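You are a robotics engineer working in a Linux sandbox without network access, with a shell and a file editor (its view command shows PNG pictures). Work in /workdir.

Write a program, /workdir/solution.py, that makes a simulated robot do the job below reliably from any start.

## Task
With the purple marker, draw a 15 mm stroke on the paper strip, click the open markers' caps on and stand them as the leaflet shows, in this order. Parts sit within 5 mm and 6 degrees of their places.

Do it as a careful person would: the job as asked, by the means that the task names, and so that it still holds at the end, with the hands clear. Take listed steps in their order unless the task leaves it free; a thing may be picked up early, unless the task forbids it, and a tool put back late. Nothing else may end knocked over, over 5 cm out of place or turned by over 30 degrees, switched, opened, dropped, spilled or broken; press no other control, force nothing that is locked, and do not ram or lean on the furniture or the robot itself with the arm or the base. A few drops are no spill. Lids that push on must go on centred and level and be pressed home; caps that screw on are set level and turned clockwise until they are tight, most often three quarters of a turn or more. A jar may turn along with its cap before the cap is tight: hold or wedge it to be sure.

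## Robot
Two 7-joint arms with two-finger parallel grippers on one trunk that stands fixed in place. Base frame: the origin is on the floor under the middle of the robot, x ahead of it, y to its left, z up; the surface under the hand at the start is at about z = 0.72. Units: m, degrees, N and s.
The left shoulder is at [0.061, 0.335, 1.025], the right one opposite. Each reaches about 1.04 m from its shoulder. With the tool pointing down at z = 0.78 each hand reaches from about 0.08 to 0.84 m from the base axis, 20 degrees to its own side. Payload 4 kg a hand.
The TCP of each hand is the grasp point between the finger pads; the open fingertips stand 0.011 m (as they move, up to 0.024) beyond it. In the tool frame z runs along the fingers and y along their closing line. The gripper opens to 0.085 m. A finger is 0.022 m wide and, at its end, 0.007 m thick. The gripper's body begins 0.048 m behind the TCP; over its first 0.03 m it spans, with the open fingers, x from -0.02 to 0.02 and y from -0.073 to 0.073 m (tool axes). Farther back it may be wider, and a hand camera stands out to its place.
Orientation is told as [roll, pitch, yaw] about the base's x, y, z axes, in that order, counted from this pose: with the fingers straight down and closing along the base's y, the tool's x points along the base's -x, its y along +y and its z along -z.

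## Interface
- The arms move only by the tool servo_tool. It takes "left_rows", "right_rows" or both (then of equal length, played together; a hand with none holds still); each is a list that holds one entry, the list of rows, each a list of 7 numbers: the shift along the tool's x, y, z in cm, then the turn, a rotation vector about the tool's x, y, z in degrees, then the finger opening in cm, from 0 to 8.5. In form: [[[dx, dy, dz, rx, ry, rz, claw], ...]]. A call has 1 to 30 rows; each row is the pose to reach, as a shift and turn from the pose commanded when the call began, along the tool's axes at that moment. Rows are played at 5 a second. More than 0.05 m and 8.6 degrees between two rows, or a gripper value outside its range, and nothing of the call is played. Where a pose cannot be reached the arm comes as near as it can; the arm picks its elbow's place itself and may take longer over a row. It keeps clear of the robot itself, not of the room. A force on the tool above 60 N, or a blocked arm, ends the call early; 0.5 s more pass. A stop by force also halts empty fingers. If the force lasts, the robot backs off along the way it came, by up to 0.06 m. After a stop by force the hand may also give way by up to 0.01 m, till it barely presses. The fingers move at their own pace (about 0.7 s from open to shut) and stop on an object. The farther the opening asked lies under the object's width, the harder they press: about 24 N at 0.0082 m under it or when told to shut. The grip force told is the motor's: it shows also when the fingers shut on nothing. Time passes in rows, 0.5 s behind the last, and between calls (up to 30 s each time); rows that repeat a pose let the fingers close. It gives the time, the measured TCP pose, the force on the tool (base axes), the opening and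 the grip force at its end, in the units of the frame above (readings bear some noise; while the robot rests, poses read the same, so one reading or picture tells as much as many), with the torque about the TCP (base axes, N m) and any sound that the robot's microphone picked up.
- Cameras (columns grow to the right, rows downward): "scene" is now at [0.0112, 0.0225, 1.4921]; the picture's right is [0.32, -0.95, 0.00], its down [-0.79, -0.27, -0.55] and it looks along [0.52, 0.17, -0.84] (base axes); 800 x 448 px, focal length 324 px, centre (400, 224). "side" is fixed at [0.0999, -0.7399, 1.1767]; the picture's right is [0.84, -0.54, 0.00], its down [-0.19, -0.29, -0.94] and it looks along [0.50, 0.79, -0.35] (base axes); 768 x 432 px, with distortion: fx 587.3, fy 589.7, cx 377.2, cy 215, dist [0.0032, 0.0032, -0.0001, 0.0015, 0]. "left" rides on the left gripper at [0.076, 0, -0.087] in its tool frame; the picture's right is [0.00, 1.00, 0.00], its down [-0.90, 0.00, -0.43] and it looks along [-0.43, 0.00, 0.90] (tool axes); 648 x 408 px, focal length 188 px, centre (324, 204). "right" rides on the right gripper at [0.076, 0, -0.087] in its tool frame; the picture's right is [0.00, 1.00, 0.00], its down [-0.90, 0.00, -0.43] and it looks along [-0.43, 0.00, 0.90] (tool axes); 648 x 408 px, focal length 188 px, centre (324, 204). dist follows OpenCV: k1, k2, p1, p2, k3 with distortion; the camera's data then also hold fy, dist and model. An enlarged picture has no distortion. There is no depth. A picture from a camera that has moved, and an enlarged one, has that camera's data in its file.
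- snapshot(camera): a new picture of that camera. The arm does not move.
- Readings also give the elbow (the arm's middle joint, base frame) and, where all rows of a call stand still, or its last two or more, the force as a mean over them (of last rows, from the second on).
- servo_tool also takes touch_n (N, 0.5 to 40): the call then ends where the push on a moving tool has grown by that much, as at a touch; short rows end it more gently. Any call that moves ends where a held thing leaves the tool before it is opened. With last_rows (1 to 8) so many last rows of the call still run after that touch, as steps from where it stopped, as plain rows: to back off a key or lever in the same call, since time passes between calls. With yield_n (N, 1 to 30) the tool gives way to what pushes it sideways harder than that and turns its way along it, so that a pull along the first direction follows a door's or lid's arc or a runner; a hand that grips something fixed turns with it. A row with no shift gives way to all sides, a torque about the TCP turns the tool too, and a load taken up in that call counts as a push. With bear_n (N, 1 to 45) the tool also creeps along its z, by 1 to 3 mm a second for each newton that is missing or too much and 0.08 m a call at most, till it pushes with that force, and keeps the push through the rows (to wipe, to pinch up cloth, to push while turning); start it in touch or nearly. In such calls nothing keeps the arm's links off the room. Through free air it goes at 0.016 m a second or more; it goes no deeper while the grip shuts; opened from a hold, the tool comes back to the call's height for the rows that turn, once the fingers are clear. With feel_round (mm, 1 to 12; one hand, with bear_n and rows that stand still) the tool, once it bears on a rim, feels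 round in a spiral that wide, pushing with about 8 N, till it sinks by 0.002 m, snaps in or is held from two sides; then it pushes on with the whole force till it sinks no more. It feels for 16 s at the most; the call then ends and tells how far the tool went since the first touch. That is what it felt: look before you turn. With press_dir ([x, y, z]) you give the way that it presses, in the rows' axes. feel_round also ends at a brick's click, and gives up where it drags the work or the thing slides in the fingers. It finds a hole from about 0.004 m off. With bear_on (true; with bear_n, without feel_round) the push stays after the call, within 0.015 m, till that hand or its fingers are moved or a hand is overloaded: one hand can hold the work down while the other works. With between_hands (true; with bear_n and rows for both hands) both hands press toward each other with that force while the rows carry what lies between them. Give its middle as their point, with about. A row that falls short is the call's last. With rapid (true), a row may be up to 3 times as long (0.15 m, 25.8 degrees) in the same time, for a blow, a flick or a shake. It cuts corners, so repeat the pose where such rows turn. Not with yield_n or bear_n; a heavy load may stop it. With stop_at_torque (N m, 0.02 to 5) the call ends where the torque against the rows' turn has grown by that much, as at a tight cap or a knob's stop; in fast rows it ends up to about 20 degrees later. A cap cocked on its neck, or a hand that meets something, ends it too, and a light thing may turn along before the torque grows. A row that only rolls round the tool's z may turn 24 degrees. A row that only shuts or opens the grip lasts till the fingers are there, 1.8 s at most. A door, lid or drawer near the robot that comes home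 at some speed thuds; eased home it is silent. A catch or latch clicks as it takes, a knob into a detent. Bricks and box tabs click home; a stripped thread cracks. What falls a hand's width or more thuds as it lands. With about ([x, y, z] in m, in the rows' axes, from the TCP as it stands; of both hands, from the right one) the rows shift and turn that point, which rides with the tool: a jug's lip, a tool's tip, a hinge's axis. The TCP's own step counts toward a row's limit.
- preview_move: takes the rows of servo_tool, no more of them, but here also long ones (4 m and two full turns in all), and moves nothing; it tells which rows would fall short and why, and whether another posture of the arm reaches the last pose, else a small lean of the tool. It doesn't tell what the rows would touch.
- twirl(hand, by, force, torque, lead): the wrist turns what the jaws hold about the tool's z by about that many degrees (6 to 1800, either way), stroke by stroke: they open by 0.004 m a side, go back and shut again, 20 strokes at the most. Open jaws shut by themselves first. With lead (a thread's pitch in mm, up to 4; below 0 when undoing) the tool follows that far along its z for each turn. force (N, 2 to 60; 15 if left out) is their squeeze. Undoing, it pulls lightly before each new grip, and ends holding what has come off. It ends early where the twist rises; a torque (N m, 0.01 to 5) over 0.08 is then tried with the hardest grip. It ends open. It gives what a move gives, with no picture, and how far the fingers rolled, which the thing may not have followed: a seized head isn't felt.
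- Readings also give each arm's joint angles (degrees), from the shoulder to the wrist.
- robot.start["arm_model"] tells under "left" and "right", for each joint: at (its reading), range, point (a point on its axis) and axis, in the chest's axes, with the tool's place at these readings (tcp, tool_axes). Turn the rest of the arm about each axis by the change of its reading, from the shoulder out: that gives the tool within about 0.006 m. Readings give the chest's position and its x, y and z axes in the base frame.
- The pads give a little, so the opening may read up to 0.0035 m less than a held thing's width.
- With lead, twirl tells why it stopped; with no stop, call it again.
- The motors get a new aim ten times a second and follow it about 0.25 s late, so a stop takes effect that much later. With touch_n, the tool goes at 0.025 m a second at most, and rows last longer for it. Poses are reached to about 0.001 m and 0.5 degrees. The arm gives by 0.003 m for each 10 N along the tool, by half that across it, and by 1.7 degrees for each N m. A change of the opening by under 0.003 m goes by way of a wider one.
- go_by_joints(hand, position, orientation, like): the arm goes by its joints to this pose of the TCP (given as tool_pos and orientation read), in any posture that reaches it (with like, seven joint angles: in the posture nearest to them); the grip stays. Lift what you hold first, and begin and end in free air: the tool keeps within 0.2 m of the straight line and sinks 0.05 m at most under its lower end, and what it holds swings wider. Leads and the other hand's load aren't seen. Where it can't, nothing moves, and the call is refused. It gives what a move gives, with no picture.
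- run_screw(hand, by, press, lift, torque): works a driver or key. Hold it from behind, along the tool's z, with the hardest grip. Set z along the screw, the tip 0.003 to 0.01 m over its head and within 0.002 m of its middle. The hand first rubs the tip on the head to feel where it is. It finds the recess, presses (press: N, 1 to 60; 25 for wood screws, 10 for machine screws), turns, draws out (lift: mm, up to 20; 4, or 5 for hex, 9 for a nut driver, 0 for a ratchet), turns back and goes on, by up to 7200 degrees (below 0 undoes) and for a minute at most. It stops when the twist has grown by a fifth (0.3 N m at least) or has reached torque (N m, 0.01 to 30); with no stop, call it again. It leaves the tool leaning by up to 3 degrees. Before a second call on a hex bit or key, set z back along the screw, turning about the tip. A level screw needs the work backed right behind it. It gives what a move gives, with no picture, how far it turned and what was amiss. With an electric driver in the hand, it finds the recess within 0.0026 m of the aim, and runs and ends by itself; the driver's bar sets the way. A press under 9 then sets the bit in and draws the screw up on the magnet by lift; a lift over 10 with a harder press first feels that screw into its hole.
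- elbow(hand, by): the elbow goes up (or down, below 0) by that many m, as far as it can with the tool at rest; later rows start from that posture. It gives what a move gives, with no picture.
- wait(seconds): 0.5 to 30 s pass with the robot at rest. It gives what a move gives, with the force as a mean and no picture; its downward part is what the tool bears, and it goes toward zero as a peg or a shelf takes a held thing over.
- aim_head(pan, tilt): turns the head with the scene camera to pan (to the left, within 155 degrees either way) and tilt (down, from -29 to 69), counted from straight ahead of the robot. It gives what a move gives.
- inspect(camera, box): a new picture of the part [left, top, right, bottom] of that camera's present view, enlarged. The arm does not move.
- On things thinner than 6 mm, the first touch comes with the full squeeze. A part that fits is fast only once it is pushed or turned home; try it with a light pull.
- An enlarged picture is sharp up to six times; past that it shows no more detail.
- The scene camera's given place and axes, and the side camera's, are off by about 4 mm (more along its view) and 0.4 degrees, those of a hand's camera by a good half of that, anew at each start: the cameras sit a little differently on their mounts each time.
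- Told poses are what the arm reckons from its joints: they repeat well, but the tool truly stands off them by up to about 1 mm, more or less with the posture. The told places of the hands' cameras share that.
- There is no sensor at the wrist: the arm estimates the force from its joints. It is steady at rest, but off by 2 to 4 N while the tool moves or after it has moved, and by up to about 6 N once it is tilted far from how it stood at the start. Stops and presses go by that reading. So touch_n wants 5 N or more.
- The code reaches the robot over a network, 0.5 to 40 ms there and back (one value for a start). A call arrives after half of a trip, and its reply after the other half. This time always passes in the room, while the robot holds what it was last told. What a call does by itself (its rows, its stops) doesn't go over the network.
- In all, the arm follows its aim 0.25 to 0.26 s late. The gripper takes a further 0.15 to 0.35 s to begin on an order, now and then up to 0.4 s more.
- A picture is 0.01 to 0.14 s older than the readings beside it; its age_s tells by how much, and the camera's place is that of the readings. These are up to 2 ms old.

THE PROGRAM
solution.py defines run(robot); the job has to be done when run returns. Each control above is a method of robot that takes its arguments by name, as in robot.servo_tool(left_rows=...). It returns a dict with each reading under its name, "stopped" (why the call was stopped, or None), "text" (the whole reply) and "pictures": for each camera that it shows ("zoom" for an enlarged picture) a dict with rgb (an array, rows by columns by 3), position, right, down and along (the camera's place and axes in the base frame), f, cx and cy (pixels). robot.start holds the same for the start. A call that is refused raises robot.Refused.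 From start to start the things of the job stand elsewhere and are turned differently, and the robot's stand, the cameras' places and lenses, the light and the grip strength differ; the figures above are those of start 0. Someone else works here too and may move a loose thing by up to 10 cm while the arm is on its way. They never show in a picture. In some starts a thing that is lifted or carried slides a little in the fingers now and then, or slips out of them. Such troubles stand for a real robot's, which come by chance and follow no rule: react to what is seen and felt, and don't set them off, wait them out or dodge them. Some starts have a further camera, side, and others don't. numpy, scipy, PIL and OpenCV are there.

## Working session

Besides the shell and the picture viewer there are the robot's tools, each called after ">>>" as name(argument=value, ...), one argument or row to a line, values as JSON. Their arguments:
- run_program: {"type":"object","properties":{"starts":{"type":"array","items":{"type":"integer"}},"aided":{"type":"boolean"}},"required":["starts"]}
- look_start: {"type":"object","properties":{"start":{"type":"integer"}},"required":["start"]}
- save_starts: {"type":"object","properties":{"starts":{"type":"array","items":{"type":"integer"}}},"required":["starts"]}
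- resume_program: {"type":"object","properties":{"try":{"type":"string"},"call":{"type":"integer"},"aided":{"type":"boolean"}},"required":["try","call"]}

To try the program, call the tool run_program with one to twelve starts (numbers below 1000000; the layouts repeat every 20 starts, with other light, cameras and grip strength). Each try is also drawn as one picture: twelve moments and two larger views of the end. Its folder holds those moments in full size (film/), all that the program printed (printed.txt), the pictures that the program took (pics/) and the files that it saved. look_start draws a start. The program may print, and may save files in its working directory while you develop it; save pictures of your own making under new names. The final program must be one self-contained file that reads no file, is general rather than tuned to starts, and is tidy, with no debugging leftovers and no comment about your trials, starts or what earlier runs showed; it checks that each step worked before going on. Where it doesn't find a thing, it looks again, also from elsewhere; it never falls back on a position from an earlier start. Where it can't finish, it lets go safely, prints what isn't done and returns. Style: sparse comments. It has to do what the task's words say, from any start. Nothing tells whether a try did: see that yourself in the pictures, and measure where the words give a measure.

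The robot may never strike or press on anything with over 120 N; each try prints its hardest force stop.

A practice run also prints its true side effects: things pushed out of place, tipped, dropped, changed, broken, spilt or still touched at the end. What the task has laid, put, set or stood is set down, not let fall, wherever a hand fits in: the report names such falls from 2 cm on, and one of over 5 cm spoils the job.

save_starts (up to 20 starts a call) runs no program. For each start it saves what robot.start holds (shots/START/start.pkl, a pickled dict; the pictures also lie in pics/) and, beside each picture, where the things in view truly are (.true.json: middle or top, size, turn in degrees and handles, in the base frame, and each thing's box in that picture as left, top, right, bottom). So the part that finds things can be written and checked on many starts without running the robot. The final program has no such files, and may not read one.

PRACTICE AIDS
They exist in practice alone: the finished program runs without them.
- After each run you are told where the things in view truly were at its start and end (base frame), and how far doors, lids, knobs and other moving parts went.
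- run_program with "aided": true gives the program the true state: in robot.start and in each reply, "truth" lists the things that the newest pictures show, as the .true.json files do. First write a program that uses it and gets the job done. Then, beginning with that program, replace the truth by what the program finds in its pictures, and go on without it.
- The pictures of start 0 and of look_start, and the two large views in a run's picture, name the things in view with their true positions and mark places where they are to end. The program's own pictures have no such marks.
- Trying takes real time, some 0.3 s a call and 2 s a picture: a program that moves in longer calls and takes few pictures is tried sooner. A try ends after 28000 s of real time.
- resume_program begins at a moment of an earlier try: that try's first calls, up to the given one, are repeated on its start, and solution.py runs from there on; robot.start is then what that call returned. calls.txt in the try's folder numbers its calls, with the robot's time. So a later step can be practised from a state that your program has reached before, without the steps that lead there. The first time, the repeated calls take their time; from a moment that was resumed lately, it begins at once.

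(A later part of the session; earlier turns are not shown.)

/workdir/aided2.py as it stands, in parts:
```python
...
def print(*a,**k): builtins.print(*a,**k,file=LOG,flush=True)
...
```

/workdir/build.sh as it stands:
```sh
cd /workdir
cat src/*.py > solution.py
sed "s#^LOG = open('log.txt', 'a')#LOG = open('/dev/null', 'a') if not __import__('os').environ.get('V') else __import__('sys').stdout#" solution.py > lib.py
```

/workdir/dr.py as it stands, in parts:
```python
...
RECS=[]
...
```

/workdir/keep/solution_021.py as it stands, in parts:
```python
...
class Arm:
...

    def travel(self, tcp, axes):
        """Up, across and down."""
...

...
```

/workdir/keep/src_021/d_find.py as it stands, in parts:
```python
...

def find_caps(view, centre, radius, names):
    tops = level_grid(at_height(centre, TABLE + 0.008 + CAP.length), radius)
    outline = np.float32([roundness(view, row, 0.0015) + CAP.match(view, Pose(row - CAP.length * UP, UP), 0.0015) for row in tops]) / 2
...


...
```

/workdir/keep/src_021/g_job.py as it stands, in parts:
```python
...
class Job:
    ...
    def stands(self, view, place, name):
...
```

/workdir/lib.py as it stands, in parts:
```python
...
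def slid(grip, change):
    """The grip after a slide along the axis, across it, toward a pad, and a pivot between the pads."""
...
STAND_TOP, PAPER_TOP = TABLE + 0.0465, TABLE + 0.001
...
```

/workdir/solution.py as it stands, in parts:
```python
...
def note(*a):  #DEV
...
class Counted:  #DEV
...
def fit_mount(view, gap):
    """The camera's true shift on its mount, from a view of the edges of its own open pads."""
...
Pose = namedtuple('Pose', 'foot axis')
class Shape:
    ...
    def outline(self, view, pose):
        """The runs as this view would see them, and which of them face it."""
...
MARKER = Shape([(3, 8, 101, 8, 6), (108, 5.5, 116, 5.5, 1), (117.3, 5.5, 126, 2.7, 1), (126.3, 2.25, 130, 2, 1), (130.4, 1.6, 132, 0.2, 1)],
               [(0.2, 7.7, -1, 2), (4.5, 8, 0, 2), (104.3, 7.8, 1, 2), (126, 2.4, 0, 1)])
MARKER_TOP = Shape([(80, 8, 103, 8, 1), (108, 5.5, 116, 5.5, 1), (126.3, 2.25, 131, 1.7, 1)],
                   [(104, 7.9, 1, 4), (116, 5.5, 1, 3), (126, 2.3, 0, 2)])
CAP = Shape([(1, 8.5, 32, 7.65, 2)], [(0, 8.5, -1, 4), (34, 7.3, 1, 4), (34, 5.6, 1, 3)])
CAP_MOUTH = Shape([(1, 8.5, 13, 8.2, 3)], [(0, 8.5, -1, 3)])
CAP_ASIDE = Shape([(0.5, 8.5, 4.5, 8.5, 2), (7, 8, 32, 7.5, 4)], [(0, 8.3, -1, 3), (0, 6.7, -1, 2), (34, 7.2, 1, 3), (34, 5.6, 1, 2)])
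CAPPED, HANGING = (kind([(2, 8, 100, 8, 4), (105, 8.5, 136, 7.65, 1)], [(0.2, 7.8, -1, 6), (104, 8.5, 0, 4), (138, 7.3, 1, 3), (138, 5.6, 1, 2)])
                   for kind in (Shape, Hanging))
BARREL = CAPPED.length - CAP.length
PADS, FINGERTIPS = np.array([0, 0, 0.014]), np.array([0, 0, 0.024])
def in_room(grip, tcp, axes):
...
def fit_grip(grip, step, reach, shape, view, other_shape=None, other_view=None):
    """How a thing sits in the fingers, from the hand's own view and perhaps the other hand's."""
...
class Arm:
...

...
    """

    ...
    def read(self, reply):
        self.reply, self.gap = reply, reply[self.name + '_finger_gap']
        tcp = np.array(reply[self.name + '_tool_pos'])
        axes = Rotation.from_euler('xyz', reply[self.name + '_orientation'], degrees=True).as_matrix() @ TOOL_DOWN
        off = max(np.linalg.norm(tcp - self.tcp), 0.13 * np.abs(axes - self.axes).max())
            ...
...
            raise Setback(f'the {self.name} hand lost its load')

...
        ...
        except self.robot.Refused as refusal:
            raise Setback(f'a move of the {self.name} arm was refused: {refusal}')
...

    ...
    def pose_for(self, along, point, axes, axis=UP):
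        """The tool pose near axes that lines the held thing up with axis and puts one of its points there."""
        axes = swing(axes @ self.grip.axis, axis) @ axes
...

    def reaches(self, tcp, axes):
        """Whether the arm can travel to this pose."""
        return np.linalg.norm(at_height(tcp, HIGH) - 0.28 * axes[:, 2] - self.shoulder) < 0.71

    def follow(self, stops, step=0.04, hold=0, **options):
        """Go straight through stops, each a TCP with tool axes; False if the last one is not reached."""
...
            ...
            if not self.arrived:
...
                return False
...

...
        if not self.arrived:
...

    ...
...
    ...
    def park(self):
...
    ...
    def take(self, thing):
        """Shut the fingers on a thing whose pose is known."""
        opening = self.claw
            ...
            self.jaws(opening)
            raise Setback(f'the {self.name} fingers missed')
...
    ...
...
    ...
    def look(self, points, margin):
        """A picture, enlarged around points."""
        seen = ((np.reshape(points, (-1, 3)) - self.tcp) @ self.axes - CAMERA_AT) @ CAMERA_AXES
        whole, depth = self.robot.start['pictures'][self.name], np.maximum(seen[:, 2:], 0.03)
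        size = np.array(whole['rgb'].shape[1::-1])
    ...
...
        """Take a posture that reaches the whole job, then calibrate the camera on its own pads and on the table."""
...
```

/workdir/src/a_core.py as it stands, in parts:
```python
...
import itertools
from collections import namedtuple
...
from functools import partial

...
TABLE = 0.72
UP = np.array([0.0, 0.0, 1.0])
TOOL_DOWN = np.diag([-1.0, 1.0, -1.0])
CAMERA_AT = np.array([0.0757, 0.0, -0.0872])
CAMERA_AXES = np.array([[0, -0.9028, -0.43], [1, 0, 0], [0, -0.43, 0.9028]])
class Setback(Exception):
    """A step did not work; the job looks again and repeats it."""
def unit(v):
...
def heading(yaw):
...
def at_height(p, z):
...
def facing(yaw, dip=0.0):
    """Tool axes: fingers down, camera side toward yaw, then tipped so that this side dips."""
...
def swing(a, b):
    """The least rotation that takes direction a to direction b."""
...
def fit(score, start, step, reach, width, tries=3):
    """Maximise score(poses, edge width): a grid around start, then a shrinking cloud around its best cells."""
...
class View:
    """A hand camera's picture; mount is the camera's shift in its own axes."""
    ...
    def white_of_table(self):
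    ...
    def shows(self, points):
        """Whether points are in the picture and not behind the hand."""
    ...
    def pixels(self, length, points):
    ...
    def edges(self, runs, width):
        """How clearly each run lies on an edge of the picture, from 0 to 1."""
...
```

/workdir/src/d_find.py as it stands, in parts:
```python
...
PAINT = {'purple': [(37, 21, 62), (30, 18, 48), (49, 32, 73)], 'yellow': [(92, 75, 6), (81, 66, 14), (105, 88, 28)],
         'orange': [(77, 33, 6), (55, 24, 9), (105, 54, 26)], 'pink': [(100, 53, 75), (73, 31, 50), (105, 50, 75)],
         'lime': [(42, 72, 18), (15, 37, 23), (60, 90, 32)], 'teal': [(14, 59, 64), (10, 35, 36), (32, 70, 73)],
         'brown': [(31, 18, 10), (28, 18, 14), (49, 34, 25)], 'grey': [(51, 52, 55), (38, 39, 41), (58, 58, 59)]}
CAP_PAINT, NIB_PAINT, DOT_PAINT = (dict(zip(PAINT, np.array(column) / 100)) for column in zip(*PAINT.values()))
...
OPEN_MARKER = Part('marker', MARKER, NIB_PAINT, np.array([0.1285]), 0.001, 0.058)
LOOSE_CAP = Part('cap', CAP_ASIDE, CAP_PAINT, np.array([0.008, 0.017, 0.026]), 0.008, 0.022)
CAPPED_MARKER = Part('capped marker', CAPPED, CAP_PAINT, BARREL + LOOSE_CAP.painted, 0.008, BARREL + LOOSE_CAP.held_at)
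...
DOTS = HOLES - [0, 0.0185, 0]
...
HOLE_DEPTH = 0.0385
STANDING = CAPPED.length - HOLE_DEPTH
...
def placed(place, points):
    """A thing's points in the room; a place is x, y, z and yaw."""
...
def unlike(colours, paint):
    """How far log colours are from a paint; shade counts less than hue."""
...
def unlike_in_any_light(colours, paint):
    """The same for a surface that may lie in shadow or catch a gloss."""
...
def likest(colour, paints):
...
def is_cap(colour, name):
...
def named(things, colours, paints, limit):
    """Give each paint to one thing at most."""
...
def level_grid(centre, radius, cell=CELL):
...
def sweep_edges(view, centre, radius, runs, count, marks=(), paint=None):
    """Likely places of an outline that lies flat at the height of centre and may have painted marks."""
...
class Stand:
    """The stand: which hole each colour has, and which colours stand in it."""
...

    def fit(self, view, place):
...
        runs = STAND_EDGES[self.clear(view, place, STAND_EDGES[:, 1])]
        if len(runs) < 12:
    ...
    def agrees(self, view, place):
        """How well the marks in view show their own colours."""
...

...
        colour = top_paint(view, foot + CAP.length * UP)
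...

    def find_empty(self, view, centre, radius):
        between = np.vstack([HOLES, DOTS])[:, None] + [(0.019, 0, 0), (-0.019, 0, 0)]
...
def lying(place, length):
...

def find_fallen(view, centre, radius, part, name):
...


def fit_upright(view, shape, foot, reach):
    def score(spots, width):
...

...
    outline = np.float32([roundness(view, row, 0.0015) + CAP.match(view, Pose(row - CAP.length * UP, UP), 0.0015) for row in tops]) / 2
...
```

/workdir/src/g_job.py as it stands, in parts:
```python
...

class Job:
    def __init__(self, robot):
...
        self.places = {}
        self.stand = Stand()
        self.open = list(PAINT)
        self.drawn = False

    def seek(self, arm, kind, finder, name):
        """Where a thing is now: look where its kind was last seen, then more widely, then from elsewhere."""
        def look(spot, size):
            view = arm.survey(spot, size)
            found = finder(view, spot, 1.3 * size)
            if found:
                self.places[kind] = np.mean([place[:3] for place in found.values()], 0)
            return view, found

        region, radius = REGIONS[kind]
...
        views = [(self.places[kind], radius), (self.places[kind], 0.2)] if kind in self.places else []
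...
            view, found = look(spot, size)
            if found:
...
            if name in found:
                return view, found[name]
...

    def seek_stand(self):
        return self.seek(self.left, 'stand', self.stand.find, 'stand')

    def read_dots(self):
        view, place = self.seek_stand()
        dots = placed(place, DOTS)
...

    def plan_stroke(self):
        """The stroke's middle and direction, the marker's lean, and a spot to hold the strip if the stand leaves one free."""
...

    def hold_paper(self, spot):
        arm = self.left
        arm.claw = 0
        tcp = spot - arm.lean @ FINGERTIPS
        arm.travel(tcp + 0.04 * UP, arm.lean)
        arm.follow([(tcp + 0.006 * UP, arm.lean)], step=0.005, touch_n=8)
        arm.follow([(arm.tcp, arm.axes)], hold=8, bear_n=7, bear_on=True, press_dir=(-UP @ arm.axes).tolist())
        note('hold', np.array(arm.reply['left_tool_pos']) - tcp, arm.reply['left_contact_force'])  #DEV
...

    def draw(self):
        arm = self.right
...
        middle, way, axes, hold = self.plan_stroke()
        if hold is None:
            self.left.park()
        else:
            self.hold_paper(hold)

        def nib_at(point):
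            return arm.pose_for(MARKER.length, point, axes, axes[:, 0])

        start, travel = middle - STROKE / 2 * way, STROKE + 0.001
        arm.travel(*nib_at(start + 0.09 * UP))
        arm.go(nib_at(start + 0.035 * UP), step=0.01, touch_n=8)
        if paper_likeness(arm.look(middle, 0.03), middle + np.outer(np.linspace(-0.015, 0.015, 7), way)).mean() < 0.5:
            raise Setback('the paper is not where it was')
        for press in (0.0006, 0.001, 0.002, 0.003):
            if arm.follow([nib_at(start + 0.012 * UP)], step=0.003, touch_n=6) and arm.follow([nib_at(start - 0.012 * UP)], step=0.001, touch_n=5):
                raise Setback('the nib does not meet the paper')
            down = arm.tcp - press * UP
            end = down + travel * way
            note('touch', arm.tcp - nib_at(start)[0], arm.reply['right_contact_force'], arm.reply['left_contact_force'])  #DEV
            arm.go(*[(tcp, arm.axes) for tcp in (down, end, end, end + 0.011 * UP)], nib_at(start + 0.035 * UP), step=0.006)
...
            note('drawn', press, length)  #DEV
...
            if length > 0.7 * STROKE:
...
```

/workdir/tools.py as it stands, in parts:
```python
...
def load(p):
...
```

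```bash
cd /workdir && grep -h " hold \[" runs/02[01]*/log.txt | grep -v stroke | cut -d' ' -f3- | tr '\n' ';'; echo; grep -h "marker close" runs/021*/log.txt runs/018*/log.txt | awk '{print $NF, $2}' | sort -g | tail -3
python3 - <<'E'
s=open('src/d_find.py').read()
old=s[s.index('def find_fallen('):s.index('def fit_upright(')]
s=s.replace(old,'''def find_fallen(view, centre, radius, part, name):
    """The place of a part that lies loose, if its paint is right and even the weaker half of its outline shows."""
    shape, paint, tries = part.shape, part.paints[name], []
    marks = np.outer(part.painted - shape.length / 2, [1, 0, 0])
    for place in sweep_edges(view, at_height(centre, TABLE + 0.0085), radius, shape.flat, 8, marks, paint):
        place, _ = fit_either_way(view, shape, place, [2, 2, 0, 2])
        runs, shown = shape.outline(view, lying(place, shape.length))
        weaker = np.sort(view.edges(runs[shown], 0.0006))[:shown.sum() // 2].mean()
        cost = unlike_in_any_light(paint_of(view, part, place), paint)
        note(name, 'fallen', part.name, place, weaker, cost) if weaker > 0.3 and cost < 0.5 else None  #DEV
        if weaker > 0.38 and cost < 0.35:
            tries.append((weaker - cost, place))
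    return max(tries, key=lambda pair: pair[0], default=(0, None))[1]


''')
s=s.replace('''def find_caps(view, centre, radius, names):
    tops = level_grid(at_height(centre, TABLE + 0.008 + CAP.length), radius)''','''def find_caps(view, centre, radius, names, height=TABLE + 0.008):
    """The upright caps whose mouths are at this height."""
    tops = level_grid(at_height(centre, height + CAP.length), radius)''')
s=s.replace('''    def fit(self, view, place):
        runs =''','''    def fit(self, view, place):
        """The refined place and its score, which is 0 if too little of the top shows."""
        runs =''')
s=s.replace('''    def find_empty(self''','''    def has(self, view, place, name):
        """Whether the cap of this colour shows upright over its hole."""
        foot, score = fit_upright(view, CAP, self.hole(place, name) + (STANDING - CAP.length) * UP, 4)
        colour = top_paint(view, foot + CAP.length * UP)
        note(name, 'stands', foot - self.hole(place, name), score, likest(colour, CAP_PAINT))  #DEV
        return score > 0.25 and is_cap(colour, name)

    def find_empty(self''')
open('src/d_find.py','w').write(s)
E
cat > src/f_arm.py <<'E'


HIGH = TABLE + 0.3


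class Arm:
    """One arm with its hand camera.

    tcp and axes are the pose that it has been told; grip is the pose of its load in the tool's frame;
    lost_at is where a part may lie that it has lost or missed; source is how its last part was taken.
    """

    def __init__(self, robot, name, yaw, rest, shoulder, posture):
        self.robot, self.name, self.posture = robot, name, posture
        self.rest, self.shoulder = np.array(rest), np.array(shoulder)
        self.ahead, self.lean = heading(yaw), facing(yaw, -20)
        self.mount, self.white = np.zeros(3), np.ones(3)
        self.tcp, self.axes, self.claw = np.zeros(3), np.eye(3), 0.085
        self.grip = self.lost_at = self.source = None
        self.read(robot.start)

    def read(self, reply):
        self.reply, self.gap = reply, reply[self.name + '_finger_gap']
        tcp = np.array(reply[self.name + '_tool_pos'])
        axes = Rotation.from_euler('xyz', reply[self.name + '_orientation'], degrees=True).as_matrix() @ TOOL_DOWN
        off = max(np.linalg.norm(tcp - self.tcp), 0.13 * np.abs(axes - self.axes).max())
        self.arrived = not reply.get('stopped') and off < 0.01
        if not self.arrived or off > 0.004:
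            self.tcp, self.axes = tcp, axes
        if self.grip is not None and not self.holding():
            self.grip, self.lost_at = None, tcp
            raise Setback(f'the {self.name} hand lost its load')

    def command(self, control, goal, **arguments):
        try:
            reply = control(**arguments)
        except self.robot.Refused as refusal:
            raise Setback(f'a move of the {self.name} arm was refused: {refusal}')
        self.tcp, self.axes = goal
        self.read(reply)

    def sense(self):
        self.read(self.robot.wait(seconds=0.5))

    def holding(self):
        return self.claw == 0 and 0.0135 < self.gap < 0.018

    def held(self):
        return in_room(self.grip, self.tcp, self.axes)

    def pose_for(self, along, point, axes, axis=UP):
        """The tool pose near axes that lines the held thing up with axis and puts one of its points there."""
        axes = swing(axes @ self.grip.axis, axis) @ axes
        return point - axes @ (self.grip.foot + along * self.grip.axis), axes

    def reaches(self, tcp, axes):
        """Whether the arm can travel to this pose."""
        return np.linalg.norm(at_height(tcp, HIGH) - 0.28 * axes[:, 2] - self.shoulder) < 0.71

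    def follow(self, stops, step=0.04, hold=0, **options):
        """Go straight through stops, each a TCP with tool axes; False if the last one is not reached."""
        poses, tcp, axes = [], self.tcp, self.axes
        for to, to_axes in stops:
            turn = Rotation.from_matrix(axes.T @ to_axes).as_rotvec()
            count = int(max(np.linalg.norm(to - tcp) / step, np.linalg.norm(turn) / 0.14)) + 1
            poses += [(tcp + k * (to - tcp), axes @ Rotation.from_rotvec(k * turn).as_matrix()) for k in np.arange(1, count + 1) / count]
            tcp, axes = to, to_axes
        poses += poses[-1:] * hold
        for first in range(0, len(poses), 30):
            part = poses[first:first + 30]
            rows = [[*(100 * self.axes.T @ (tcp - self.tcp)).tolist(),
                     *Rotation.from_matrix(self.axes.T @ axes).as_rotvec(degrees=True).tolist(), 100 * self.claw] for tcp, axes in part]
            self.command(self.robot.servo_tool, part[-1], **options, **{self.name + '_rows': [rows]})
            if not self.arrived:
                note(self.name, 'not arrived', self.tcp - part[-1][0], self.reply[self.name + '_joint angles'] if not self.reply['stopped'] else '')  #DEV
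                return False
        return True

    def insist(self):
        if not self.arrived:
            raise Setback(f'the {self.name} arm did not get there: {self.reply.get("stopped") or "out of reach"}')

    def go(self, *stops, **options):
        self.follow(stops, **options)
        self.insist()

    def go_by_joints(self, tcp, axes):
        orientation = Rotation.from_matrix(axes @ TOOL_DOWN).as_euler('xyz', degrees=True).tolist()
        self.command(self.robot.go_by_joints, (tcp, axes), hand=self.name, position=tcp.tolist(), orientation=orientation, like=self.posture)

    def travel(self, tcp, axes, **descent):
        """Up, across and down; across by the joints where the wrist cannot turn the short way."""
        above = at_height(tcp, max(self.tcp[2], tcp[2], HIGH))
        if not self.follow([(at_height(self.tcp, above[2]), self.axes), (above, axes)]) and not self.reply.get('stopped'):
            self.go_by_joints(above, axes)
        self.insist()
        if above[2] > tcp[2] + 0.001:
            self.go((tcp, axes), **descent)

    def park(self):
        """Out of the other arm's way; a load only goes sideways, so that it stays over the table."""
        self.travel(self.rest if self.grip is None else np.append(self.tcp[0], self.rest[1:]), self.lean)

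    def jaws(self, claw):
        self.claw, self.grip = claw, None
        self.follow([(self.tcp, self.axes)], hold=2)

    def take(self, thing):
        """Shut the fingers on a thing whose pose is known."""
        opening = self.claw
        self.jaws(0)
        note(self.name, 'gap', self.gap)  #DEV
        if not self.holding():
            self.lost_at = self.tcp
            self.jaws(opening)
            raise Setback(f'the {self.name} fingers missed')
        self.lost_at = None
        self.grip = Pose((thing.foot - self.tcp) @ self.axes * [1, 0, 1], unit(thing.axis @ self.axes * [1, 0, 1]))

    def withdraw(self):
        """Leave the load to the other hand."""
        self.jaws(0.04)
        self.go((self.tcp - 0.08 * self.axes[:, 2], self.axes))
        self.park()

    def put_back(self):
        thing, axes = self.source
        tcp, axes = self.pose_for(0, thing.foot, axes, thing.axis)
        self.travel(tcp + 0.06 * UP, axes)
        self.follow([(tcp, axes)], step=0.004, touch_n=6)
        self.jaws(0.024)
        self.park()

    def look(self, points, margin):
        """A picture, enlarged around points."""
        seen = ((np.reshape(points, (-1, 3)) - self.tcp) @ self.axes - CAMERA_AT) @ CAMERA_AXES
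        whole, depth = self.robot.start['pictures'][self.name], np.maximum(seen[:, 2:], 0.03)
        size = np.array(whole['rgb'].shape[1::-1])
        low = (size / 2 + whole['f'] * (seen[:, :2] - margin) / depth).min(0)
        high = (size / 2 + whole['f'] * (seen[:, :2] + margin) / depth).max(0)
        half = size / 2 * np.clip(((high - low) / size).max(), 1 / 5, 1)
        middle = np.clip((low + high) / 2, half, size - half)
        reply = self.robot.inspect(camera=self.name, box=[int(v) for v in (*(middle - half), *(middle + half))])
        view = View(reply['pictures']['zoom'], self.mount, self.white)
        self.tcp, self.axes = view.tcp, view.tool
        return view

    def survey(self, spot, radius):
        if self.grip is None:
            self.claw = 0.028
        self.travel(at_height(spot - 0.11 * self.ahead, HIGH), self.lean)
        return self.look(at_height(spot, TABLE + 0.03), radius)

    def prepare(self):
        """Take a posture that reaches the whole job, then calibrate the camera on its own pads and on the table."""
        self.go_by_joints(self.rest + [0.08, 0, 0.04], facing(0))
        self.claw, self.mount, tries = 0.085, np.zeros(3), []
        for ahead in (0.2, 0.15, 0.25):
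            self.travel(self.rest + [ahead, 0, 0], facing(0, -40))
            tries.append(fit_mount(self.look(self.tcp + np.outer([-0.05, 0.05], self.axes[:, 1]), 0.012), self.claw))
            note(self.name, 'mount', *tries[-1])  #DEV
            if tries[-1][1] > 0.55:
                break
        self.mount = max(tries, key=lambda pair: pair[1])[0]
        self.white = self.survey(self.rest + 0.11 * self.ahead, 0.18).white_of_table()
        note(self.name, 'white', self.white.tolist(), 'mount', self.mount.tolist())  #DEV
E
python3 - <<'E'
s=open('src/g_job.py').read()
head=s[:s.index('class Job:')]
plan=s[s.index('    def plan_stroke(self):'):s.index('    def hold_paper(')]
new=head+'''class Job:
    def __init__(self, robot):
        self.left = Arm(robot, 'left', -25, (0.44, 0.38, HIGH), (0.061, 0.335, 1.025), [0, 30, 0, 70, 0, 80, 0])
        self.right = Arm(robot, 'right', 0, (0.44, -0.28, HIGH), (0.061, -0.335, 1.025), [20, 30, 10, 70, 0, 80, 0])
        self.places = {}
        self.stand = Stand()
        self.open = list(PAINT)
        self.drawn = False

    def seek(self, arm, kind, finder, name):
        """Where a thing is now: look where its kind was last seen, then more widely, then from elsewhere."""
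        def look(spot, size):
            view = arm.survey(spot, size)
            found = finder(view, spot, 1.3 * size)
            if found:
                self.places[kind] = np.mean([place[:3] for place in found.values()], 0)
            return view, found

        region, radius = REGIONS[kind]
        region = at_height(region, TABLE)
        views = [(self.places[kind], radius), (self.places[kind], 0.2)] if kind in self.places else []
        for spot, size in views + [(spot, 0.2) for spot in square(region, 0.11)]:
            view, found = look(spot, size)
            if found:
                closer = self.places[kind]
                if name in found and np.linalg.norm(found[name][:2] - closer[:2]) > 1.2 * radius:
                    closer = found[name][:3]
                if size > radius or np.linalg.norm((closer - spot)[:2]) > 0.04:
                    view, found = look(closer, radius)
            if name in found:
                return view, found[name]
        if arm.lost_at is None:
            arm.lost_at = region
        raise Setback(f'the {kind} is not to be seen')

    def seek_stand(self):
        return self.seek(self.left, 'stand', self.stand.find, 'stand')

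    def read_dots(self):
        view, place = self.seek_stand()
        dots = placed(place, DOTS)
        colours = view.colours(dots, view.pixels(0.001, dots))
        holes = named(list(range(len(DOTS))), colours, DOT_PAINT, 0.8)
        note('dots', holes, [round(float(unlike(colours[k], DOT_PAINT[n])), 2) for n, k in holes.items()])  #DEV
        self.left.park()
        if len(holes) < len(PAINT):
            raise Setback('the dots on the stand are not clear')
        self.stand.holes = holes

    def take_lying(self, arm, part, name, place):
        """Take a part that lies on its side, with the camera toward its upper end."""
        shape, arm.claw = part.shape, 0.021
        for _ in range(2):
            way = heading(place[3])
            arm.travel(place[:3] - 0.008 * way + 0.062 * UP, facing(place[3]), touch_n=15 if arm.lost_at is not None else None)
            view = arm.look(place[:3] + np.outer([-0.53, 0.53], shape.length * way), 0.012)
            place, score = fit_either_way(view, shape, place, [4, 4, 5, 2])
            if heading(place[3]) @ way > 0:
                break
        colour = paint_of(view, part, place)
        note(name, part.name, 'close', place, score, likest(colour, part.paints), unlike(colour, part.paints[name]))  #DEV
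        if score < 0.45 or heading(place[3]) @ way < 0 or likest(colour, {other: part.paints[other] for other in (name, *self.open)}) != name:
            raise Setback(f'the {name} {part.name} is not where it was')
        thing, axes = lying(place, shape.length), facing(place[3])
        tcp = at_height(thing.foot + part.held_at * thing.axis, max(place[2] + 0.015, TABLE + 0.0255))
        arm.go((tcp + 0.03 * UP, axes))
        if not arm.follow([(tcp, axes)], step=0.005, touch_n=10):
            if arm.tcp[2] > tcp[2] + 0.012:
                raise Setback(f'something is in the way of the {name} {part.name}')
            arm.go((arm.tcp + 0.001 * UP, arm.axes))
            thing.foot[2] = max(thing.foot[2], arm.tcp[2] - 0.017)
        arm.take(thing)
        arm.source = thing, axes

    def take_upright(self, name, foot, below=0):
        """Take an upright cap with the left hand; below is how much marker it has under its mouth."""
        arm = self.left
        arm.claw = 0.028
        reach = 0.024 * UP - arm.lean @ PADS
        arm.travel(foot + reach + 0.05 * UP, arm.lean)
        view = arm.look(foot + CAP.length * UP, 0.04)
        foot, score = fit_upright(view, CAP, foot, 5)
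        colour = top_paint(view, foot + CAP.length * UP)
        note(name, 'cap close', foot, score, roundness(view, foot + CAP.length * UP, 0.0008), likest(colour, CAP_PAINT), unlike(colour, CAP_PAINT[name]))  #DEV
        if score < 0.3 or not is_cap(colour, name):
            raise Setback(f'the {name} cap is not where it was')
        arm.go((foot + reach + 0.035 * UP, arm.lean))
        arm.go((foot + reach, arm.lean), step=0.01, touch_n=10)
        arm.take(Pose(foot - below * UP, UP))
        arm.source = arm.held(), arm.lean

    def recover(self, arm, part, name):
        """Look round where the hand lost or missed a part, and pick it up if it lies there."""
        if arm.lost_at is None:
            return False
        steps = sorted(itertools.product((0, 0.16, -0.16), repeat=2), key=np.linalg.norm)
        for spot in at_height(arm.lost_at, TABLE) + np.pad(steps, [(0, 0), (0, 1)]):
            if spot[0] > 0.36 and arm.reaches(spot, arm.lean):
                try:
                    place = find_fallen(arm.survey(spot, 0.11), spot, 0.14, part, name)
                    if place is not None and arm.reaches(place, TOOL_DOWN):
                        self.take_lying(arm, part, name, place)
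                        return True
                except Setback as setback:
                    print(f'{setback}; looking on')
                    note('SETBACK (recover)', setback)  #DEV
        return False

    def take_marker(self, name):
        arm = self.right
        if arm.grip is None:
            if not self.recover(arm, OPEN_MARKER, name):
                _, place = self.seek(arm, 'marker', partial(find_markers, names=self.open), name)
                self.take_lying(arm, OPEN_MARKER, name, place)
            arm.park()

    def take_cap(self, name):
        arm = self.left
        if arm.grip is None:
            if not self.recover(arm, LOOSE_CAP, name):
                _, foot = self.seek(arm, 'cap', partial(find_caps, names=self.open), name)
                self.take_upright(name, foot)
            arm.go((arm.tcp + 0.03 * UP, arm.axes), step=0.01)
            arm.park()

    def take_capped(self, name):
        """Pick up a capped marker that has slipped; it may lie, or have landed on its foot."""
        arm = self.left
        if not self.recover(arm, CAPPED_MARKER, name):
            spot = arm.lost_at
            found = find_caps(arm.survey(spot, 0.15), spot, 0.12, [name], TABLE + 0.004 + BARREL)
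            if name not in found:
                raise Setback(f'the capped {name} marker is not to be seen')
            self.take_upright(name, found[name], BARREL)

'''+plan+'''    def hold_paper(self, spot):
        arm = self.left
        arm.claw = 0
        tcp = spot - arm.lean @ FINGERTIPS
        arm.travel(tcp + 0.04 * UP, arm.lean)
        arm.follow([(tcp + 0.006 * UP, arm.lean)], step=0.005, touch_n=8)
        arm.follow([(arm.tcp, arm.axes)], hold=8, bear_n=7, bear_on=True, press_dir=(-UP @ arm.axes).tolist())
        note('hold', np.array(arm.reply['left_tool_pos']) - tcp, arm.reply['left_contact_force'])  #DEV
        if arm.reply['left_tool_pos'][2] > tcp[2] + 0.012:
            raise Setback('the fingertips are not on the paper')

    def draw(self):
        arm = self.right
        self.take_marker('purple')
        middle, way, axes, hold = self.plan_stroke()
        if hold is None:
            self.left.park()
        else:
            self.hold_paper(hold)

        def nib_at(point):
            return arm.pose_for(MARKER.length, point, axes, axes[:, 0])

        start, travel = middle - STROKE / 2 * way, STROKE + 0.001
        arm.travel(*nib_at(start + 0.09 * UP))
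        arm.go(nib_at(start + 0.035 * UP), step=0.01, touch_n=8)
        if paper_likeness(arm.look(middle, 0.03), middle + np.outer(np.linspace(-0.015, 0.015, 7), way)).mean() < 0.5:
            raise Setback('the paper is not where it was')
        for press in (0.0006, 0.001, 0.002, 0.003):
            if arm.follow([nib_at(start + 0.012 * UP)], step=0.003, touch_n=6) and arm.follow([nib_at(start - 0.012 * UP)], step=0.001, touch_n=5):
                raise Setback('the nib does not meet the paper')
            down = arm.tcp - press * UP
            end = down + travel * way
            note('touch', arm.tcp - nib_at(start)[0], arm.reply['right_contact_force'], arm.reply['left_contact_force'])  #DEV
            arm.go(*[(tcp, arm.axes) for tcp in (down, end, end, end + 0.011 * UP)], nib_at(start + 0.035 * UP), step=0.006)
            length = inked(arm.look(middle, 0.03), middle, way) - INK_WIDTH
            note('drawn', press, length)  #DEV
            if length > STROKE - 0.0005:
                self.drawn = True
                return self.regroup()
            if length > 0.7 * STROKE:
                travel += min(STROKE + 0.0005 - length, 0.002)
        raise Setback('the stroke is too short')

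    def offer(self):
        self.right.travel(*self.right.pose_for(MARKER.length, MEETING, OFFERING))

    def line_up(self):
        """Bring cap and nib together and measure both grips with both cameras."""
        left, right = self.left, self.right
        waiting = MEETING + 0.02 * UP - 0.015 * left.ahead
        self.offer()
        left.travel(*left.pose_for(0, waiting, left.lean))
        for _ in range(4):
            above = left.look([waiting + 0.036 * UP, MEETING - 0.04 * UP], 0.012)
            beside = right.look([waiting + 0.02 * UP - 0.007 * left.ahead, MEETING - 0.13 * UP], 0.012)
            right.grip, marker_score = fit_grip(right.grip, [0.002, 0.0015, 0.0004, 1.5], [6, 3, 0, 9], MARKER, beside, MARKER_TOP, above)
            left.grip, cap_score = fit_grip(left.grip, [0.002, 0.0015, 0.0004, 3], [5, 4, 0, 5], CAP, above, CAP_MOUTH, beside)
            note('meet', right.grip, marker_score, left.grip, cap_score)  #DEV
            if min(marker_score, cap_score) < 0.33:
                raise Setback('cap or marker do not show in the fingers')
            offer, wait = right.pose_for(MARKER.length, MEETING, OFFERING), left.pose_for(0, waiting, left.lean)
            if max(np.linalg.norm(offer[0] - right.tcp), np.linalg.norm(wait[0] - left.tcp)) < 0.003:
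                break
            left.go((left.tcp + 0.015 * UP, left.axes))
            right.go(offer)
            left.go(wait)

    def cap(self, name):
        """Push the cap on till it snaps; both hands then hold the marker."""
        left = self.left
        self.take_cap(name)
        self.take_marker(name)
        self.line_up()
        marker = self.right.held()
        nib = marker.foot + MARKER.length * marker.axis
        left.go(left.pose_for(0, nib + 0.008 * marker.axis, left.lean, marker.axis), hold=1)
        left.follow([left.pose_for(0, nib - 0.038 * marker.axis, left.lean, marker.axis)], step=0.005, touch_n=14)
        note('click', left.held().foot - nib, left.reply.get('heard'), left.reply['left_contact_force'])  #DEV
        if 'snap' not in str(left.reply.get('heard')):
            left.go((left.tcp + (0.02 + (nib - left.held().foot) @ marker.axis) * marker.axis, left.axes), step=0.005)
            raise Setback(f'the {name} cap did not click on')
        self.open.remove(name)
        left.grip = Pose(left.grip.foot - BARREL * left.grip.axis, left.grip.axis)

    def pass_to_right(self):
        """The right hand takes over the capped marker by its barrel."""
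        left, right = self.left, self.right
        if right.grip is None:
            left.travel(*left.pose_for(MARKER.length, MEETING, left.lean))
            marker, right.claw = left.held(), 0.04
            tcp = marker.foot + OPEN_MARKER.held_at * marker.axis - OFFERING @ PADS
            right.travel(tcp - 0.08 * OFFERING[:, 2], OFFERING)
            right.go((tcp, OFFERING), step=0.01, touch_n=10)
            right.take(marker)
        left.withdraw()

    def hang(self, name):
        """Get the capped marker to hang from the left hand alone, along its fingers."""
        left, right = self.left, self.right
        if left.grip is None and right.grip is None:
            self.take_capped(name)
        if left.grip is not None and left.grip.axis[0] > 0.8:
            self.pass_to_right()
        if left.grip is None:
            self.offer()
            marker = right.held()
            self.take_upright(name, marker.foot + BARREL * marker.axis, BARREL)
        if right.grip is not None:
            right.withdraw()
            left.sense()

    def insert(self, name):
        """Lower the hanging marker into its hole, let go and see that it stands."""
        arm, stand = self.left, self.stand
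        _, place = self.seek_stand()
        hole = stand.hole(place, name)
        arm.travel(*arm.pose_for(0, hole + (STANDING + 0.015) * UP, arm.lean))
        for _ in range(6):
            if not arm.follow([arm.pose_for(0, hole + 0.012 * UP, arm.lean)], step=0.01, touch_n=6):
                if arm.held().foot[2] > hole[2] + 0.03:
                    raise Setback('something is in the way of the hole')
                arm.go((arm.tcp + 0.015 * UP, arm.axes))
            view = arm.look([hole, hole + 0.15 * UP], 0.022)
            place, stand_score = stand.fit(view, place)
            arm.grip, score = fit_grip(arm.grip, [0.002, 0.0015, 0.0004, 0.6], [4, 2, 0, 12], HANGING, view)
            hole = stand.hole(place, name)
            off = arm.held().foot - hole
            note(name, 'hole', place, stand_score, stand.agrees(view, place), arm.grip, score, 'off', off)  #DEV
            if 0 < stand_score < 0.4 or stand.agrees(view, place) < 0.3 or score < 0.33:
                raise Setback('the marker and its hole do not show')
            if np.linalg.norm(off[:2]) < 0.003:
                arm.go(arm.pose_for(0, hole + 0.006 * UP, arm.lean), hold=1, touch_n=10)
                arm.follow([arm.pose_for(0, hole - (HOLE_DEPTH - 0.003) * UP, arm.lean)], step=0.008, touch_n=6)
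                depth = hole[2] - arm.held().foot[2]
                note('depth', depth, arm.reply['left_contact_force'])  #DEV
                if depth > HOLE_DEPTH - 0.01:
                    break
                arm.go((arm.tcp + (depth + 0.012) * UP, arm.axes), step=0.01)
        else:
            raise Setback(f'the {name} marker does not go into its hole')
        arm.jaws(0.026)
        arm.lost_at = hole
        arm.go((arm.tcp + 0.06 * UP, arm.axes), step=0.015)
        if not stand.has(arm.look(hole + STANDING * UP, 0.04), place, name):
            raise Setback(f'the {name} marker does not stand in its hole')

    def stand_up(self, name):
        left, right = self.left, self.right
        if left.grip is None and right.grip is None and left.lost_at is None:
            left.lost_at, right.lost_at = right.lost_at, None
        if left.grip is not None or right.grip is not None or not self.stand.has(*self.seek_stand(), name):
            self.hang(name)
            self.insert(name)
        left.park()
        left.lost_at = right.lost_at = None
        self.stand.stood.append(name)

    def review(self):
        view, place = self.seek_stand()
        self.left.park()
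        self.stand.stood = [name for name in self.stand.stood if self.stand.has(view, place, name)]

    def regroup(self):
        """See what each hand still holds and take both out of the way; one may have to wait for the other."""
        for arm in (self.right, self.left, self.right):
            with suppress(Setback):
                arm.sense()
            with suppress(Setback):
                arm.park()

    def let_go(self, capped):
        """Set down what the hands hold where it came from."""
        for _ in range(3):
            with suppress(Setback):
                if capped and self.left.grip is not None:
                    self.pass_to_right()
                for arm in (self.left, self.right):
                    if arm.grip is not None:
                        arm.put_back()
            self.regroup()
        self.left.lost_at = self.right.lost_at = None

    def persist(self, step, *names):
        """Try a step till it works, starting over from what the hands hold; if it never does, let go."""
        for _ in range(6):
            try:
                step(*names)
                return True
            except Setback as setback:
                print(f'{setback}; looking again')
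                note('SETBACK', names, setback)  #DEV
                self.regroup()
        self.let_go(capped=step == self.stand_up)
        return False

    def undone(self):
        return (['draw the stroke'] * (not self.drawn) + [f'cap the {name} marker' for name in self.open]
                + [f'stand the {name} marker' for name in PAINT if name not in self.stand.stood])


def run(robot):
    robot = Counted(robot)  #DEV
    job = Job(robot)
    if all(job.persist(step) for step in (job.left.prepare, job.right.prepare, job.read_dots, job.draw)):
        for name in PAINT:
            if job.persist(job.cap, name):
                job.persist(job.stand_up, name)
        job.persist(job.review)
    print('Not done: ' + ', '.join(job.undone()) if job.undone() else 'All done.')
'''
open('src/g_job.py','w').write(new)
s=open('src/a_core.py').read()
s=s.replace("from collections import namedtuple\n","from collections import namedtuple\nfrom contextlib import suppress\n")
open('src/a_core.py','w').write(s)
E
sh build.sh; python3 -c "import lib"; python3 -m pyflakes solution.py 2>&1 | head
```

```text
[-0.2 -0.4  3.5] [-1.8, -0.3, 5.4] t: 65.5;[1.9 0.2 3.3] [-1.9, 1.6, 7.6] t: 62.7;[ 0.4 -0.3  3.5] [1.3, 0.8, 7.4];[ 2.3 -0.9  2.9] [-2.4, -0.3, 8.6];[0.5 0.  3. ] [-1.0, -0.2, 7.0];[1.8 0.  3.4] [-2.5, 0.4, 7.2];[2.4 0.  3. ] [0.4, 0.8, 6.5];[ 1.1 -0.6  2.9] [-0.8, 0.1, 5.2];[ 1.6 -0.3  3.6] [0.1, -0.4, 6.6];[ 1.  -0.5  2.7] [-1.1, 2.3, 6.8];[ 2.2 -0.7  3.8] [1.0, 3.6, 6.3];
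0.2786 teal
0.2894 grey
0.3621 grey
python3.13: No module named pyflakes
```

```bash
cd /workdir && python3 - <<'E'
def sub(f,*pairs):
    s=open(f).read()
    for a,b in pairs:
        assert s.count(a)==1,(a,s.count(a))
        s=s.replace(a,b)
    open(f,'w').write(s)
sub('src/f_arm.py',("def travel(self, tcp, axes, **descent):","def travel(self, tcp, axes):"),("self.go((tcp, axes), **descent)","self.go((tcp, axes))"))
sub('src/g_job.py',
("""            arm.travel(place[:3] - 0.008 * way + 0.062 * UP, facing(place[3]), touch_n=15 if arm.lost_at is not None else None)
""","""            hover, axes = place[:3] - 0.008 * way + 0.062 * UP, facing(place[3])
            arm.travel(at_height(hover, STAND_TOP + STANDING + 0.035), axes)
            arm.go((hover, axes), touch_n=15)
"""),
("""        arm = self.left
        if not self.recover(arm, CAPPED_MARKER, name):
""","""        arm = self.left
        if arm.lost_at is None:
            arm.lost_at = MEETING
        if not self.recover(arm, CAPPED_MARKER, name):
"""),
("""        if left.grip is None and right.grip is None and left.lost_at is None:
            left.lost_at, right.lost_at = right.lost_at, None
""",""),
("""    def draw(self):
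        arm = self.right
        self.take_marker('purple')
""","""    def stroke(self):
        arm = self.right
"""),
("""                self.drawn = True
                return self.regroup()
""","""                return
"""),
("""    def offer(self):""","""    def draw(self):
        if not self.drawn:
            self.take_marker('purple')
            self.stroke()
            self.drawn = True
        self.right.park()
        self.left.park()

    def offer(self):"""),
("""        for arm in (self.right, self.left, self.right):
            with suppress(Setback):
                arm.sense()
            with suppress(Setback):
                arm.park()
""","""        for arm in (self.left, self.right, self.left):
            with suppress(Setback):
                arm.sense()
            with suppress(Setback):
                arm.follow([(arm.tcp + 0.05 * UP, arm.axes)])
                arm.park()
"""),
("""        for _ in range(3):
            with suppress(Setback):
                if capped and self.left.grip is not None:
""","""        for pass_over in (capped, capped, False):
            with suppress(Setback):
                if pass_over and self.left.grip is not None:
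"""))
E
cat > faults.py <<'E'


# ---- dev only: fault injection ----
# fault = (kind, arm, event, n-th, rows later); events: 'take' (that arm's n-th grip), 'withdraw' (n-th withdraw of the right)
PLANS = __PLANS__
STATE = {'armed': [], 'count': {}, 'plan': []}
def event(key):
    n = STATE['count'][key] = STATE['count'].get(key, 0) + 1
    for f in STATE['plan']:
        if f[2] == key and f[3] == n: STATE['armed'].append(list(f)); note('ARMED', f)
_take, _withdraw, _follow, _seek = Arm.take, Arm.withdraw, Arm.follow, Job.seek
def take(self, thing): _take(self, thing); event('take' + self.name[0].upper())
def withdraw(self): _withdraw(self); event('withdraw' + self.name[0].upper())
def follow(self, stops, step=0.04, hold=0, **options):
    for f in STATE['armed']:
        if f[1] == self.name and self.grip is not None and not self.claw:
            tcp, axes = self.tcp, self.axes
            for k, (to, to_axes) in enumerate(stops):
                d = np.linalg.norm(to - tcp)
                if d > f[4]:
                    t = f[4] / d; STATE['armed'].remove(f)
                    mid = (tcp + t * (to - tcp), axes @ Rotation.from_rotvec(t * Rotation.from_matrix(axes.T @ to_axes).as_rotvec()).as_matrix())
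                    if f[0] == 'slide':
                        self.grip = slid(self.grip, np.array(f[5])); note('FAULT slide', f)
                        return _follow(self, stops, step, hold, **options)
                    _follow(self, [*stops[:k], mid], step)
                    note('FAULT slip', f, self.tcp)
                    self.robot.servo_tool(**{self.name + '_rows': [[[0, 0, 0, 0, 0, 0, 3]] * 3]})
                    return _follow(self, [(self.tcp, self.axes)], hold=2)
                f[4] -= d; tcp, axes = to, to_axes
    return _follow(self, stops, step, hold, **options)
def seek(self, arm, kind, finder, name):
    view, place = _seek(self, arm, kind, finder, name); event(kind)
    for f in STATE['armed']:
        if f[0] == 'move' and f[2] == kind:
            STATE['armed'].remove(f); note('FAULT move', f)
            place = place.copy(); place[:2] += f[4]; self.places[kind][:2] += f[4]
    return view, place
Arm.take, Arm.withdraw, Arm.follow, Job.seek = take, withdraw, follow, seek
_insert = Job.insert
def insert(self, name):
    if ('block', name) in [f[:2] for f in STATE['plan']]: raise Setback('blocked (injected)')
    _insert(self, name)
Job.insert = insert
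_line_up = Job.line_up
def line_up(self):
    if ('noclick', self.open[0]) in [f[:2] for f in STATE['plan']]: raise Setback('no click (injected)')
    _line_up(self)
Job.line_up = line_up

def run(robot):
    x = [t['centre'] for t in robot.start['truth'] if t['name'] == 'bamboo stand'] if 'truth' in robot.start else None
    key = int(round(1000 * robot.start['left_tool_pos'][1]))
    robot = Counted(robot)
    STATE['plan'], count = PLANS[min(PLANS, key=lambda k: abs(k - key))]
    note('PLAN', key, STATE['plan'])
    job = Job(robot)
    job.drawn = count > 0
    if all(job.persist(step) for step in (job.left.prepare, job.right.prepare, job.read_dots, job.draw)):
        for name in list(PAINT)[:abs(count)]:
            if job.persist(job.cap, name):
                job.persist(job.stand_up, name)
        job.persist(job.review)
    print(job.stand.stood)
E
sh build.sh; python3 - <<'E'
import pickle,glob
for k in range(20):
    try:
        s=pickle.load(open(f'shots/{k}/start.pkl','rb')); print(k,s['left_tool_pos'],s['right_tool_pos'][:2],end=' | ')
    except Exception as e: print(k,e)
E
ls shots | tr '\n' ' '; for d in runs/021_start21[01] runs/022_start101 runs/018_start201; do head -3 $d/calls.txt | cut -c1-200; done
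```

```text
0 [0.4586, 0.4274, 1.0397] [0.3759, 0.0063] | 1 [0.42, 0.1865, 1.0814] [0.4185, -0.1914] | 2 [0.4828, 0.4, 1.0738] [0.5334, -0.1038] | 3 [0.5634, 0.4602, 1.0002] [0.4507, -0.0938] | 4 [0.4873, 0.2402, 1.0398] [0.5277, -0.1307] | 5 [0.461, 0.4252, 1.038] [0.3737, -0.0422] | 6 [0.5066, 0.1976, 0.9909] [0.5051, -0.2015] | 7 [0.4947, 0.402, 1.0622] [0.5276, -0.129] | 8 [0.4176, 0.1924, 1.0838] [0.4958, -0.2243] | 9 [0.4715, 0.2706, 1.0755] [0.5301, -0.1187] | 10 [0.4929, 0.2301, 0.9823] [0.5272, -0.1304] | 11 [0.4793, 0.4049, 1.0176] [0.4587, -0.037] | 12 [0.5167, 0.3716, 1.0472] [0.3763, -0.0012] | 13 [0.4779, 0.2594, 1.0687] [0.5156, -0.1701] | 14 [0.4279, 0.3353, 1.0766] [0.4504, -0.09] | 15 [0.5347, 0.3276, 1.0107] [0.5251, -0.1374] | 16 [0.457, 0.3494, 1.0245] [0.4504, -0.0924] | 17 [0.4674, 0.2765, 1.0794] [0.447, -0.1088] | 18 [0.4604, 0.2889, 1.0342] [0.3743, -0.0405] | 19 [0.4919, 0.2309, 0.9771] [0.4931, -0.2307] | 0 1 10 11 12 13 14 15 16 17 18 19 2 3 4 5 6 7 8 9 1 8.3 s go_by_joints
2 10.4 s servo_tool
3 10.4 s inspect
1 7.9 s go_by_joints
2 9.9 s servo_tool
3 9.9 s inspect
1 8.5 s go_by_joints
2 10.7 s servo_tool
3 10.7 s inspect
1 8.0 s go_by_joints
2 10.2 s servo_tool
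3 10.2 s inspect
```

```bash
cd /workdir && python3 - <<'E'
s=open('faults.py').read()
i=s.index("    x = [t['centre']"); j=s.index("    robot = Counted")
s=s[:i]+"    key = np.array(robot.start['left_tool_pos'] + robot.start['right_tool_pos'])\n"+s[j:]
s=s.replace("abs(k - key)","np.linalg.norm(np.array(k) - key)")
open('faults.py','w').write(s)
E
cat > mkf.py <<'E'
# python3 mkf.py plans.txt -> solution.py with fault injection; plans.txt = {layout: ([faults], count)}
import pickle,sys,glob
P=eval(open(sys.argv[1]).read()); out={}
for k,v in P.items():
    s=pickle.load(open(f'shots/{k}/start.pkl','rb')); out[tuple(s['left_tool_pos']+s['right_tool_pos'])]=v
open('solution.py','w').write(''.join(open(f).read() for f in sorted(glob.glob('src/*.py')))+open('faults.py').read().replace('__PLANS__',repr(out)))
E
cat > p1.txt <<'E'
{1: ([('slip','left','takeL',1,0.05),('slip','right','takeR',2,0.05)],2),
 3: ([('slip','left','takeL',1,0.15),('slip','left','withdrawR',2,0.03)],2),
 4: ([('slip','right','takeR',1,0.52),('slip','left','withdrawR',2,0.12)],2),
 5: ([('slip','right','takeR',1,0.62),('move','','paper',2,[0.02,0.07]),('slide','right','takeR',2,0.1,[0.005,0,0,6])],-1),
 7: ([('move','','stand',2,[0.03,0.05]),('move','','marker',1,[0.0,0.031]),('move','','cap',1,[0.044,0.0]),('slide','left','takeL',2,0.1,[0.004,0.002,0,10]),('slide','right','takeR',2,0.1,[-0.008,0,0,-10]),('slide','left','withdrawR',3,0.05,[0.004,0,0,6])],3),
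 8: ([('block','purple','',0,0),('noclick','yellow','',0,0)],3),
 9: ([('slip','left','takeL',1,0.45),('slip','left','withdrawR',2,0.26)],2),
 2: ([('slip','left','takeL',1,0.09),('slip','right','takeR',2,0.2),('slip','left','withdrawR',3,0.01)],3)}
E
python3 mkf.py p1.txt && python3 -c "
import ast;ast.parse(open('solution.py').read())"
```

```text
(no output)
```

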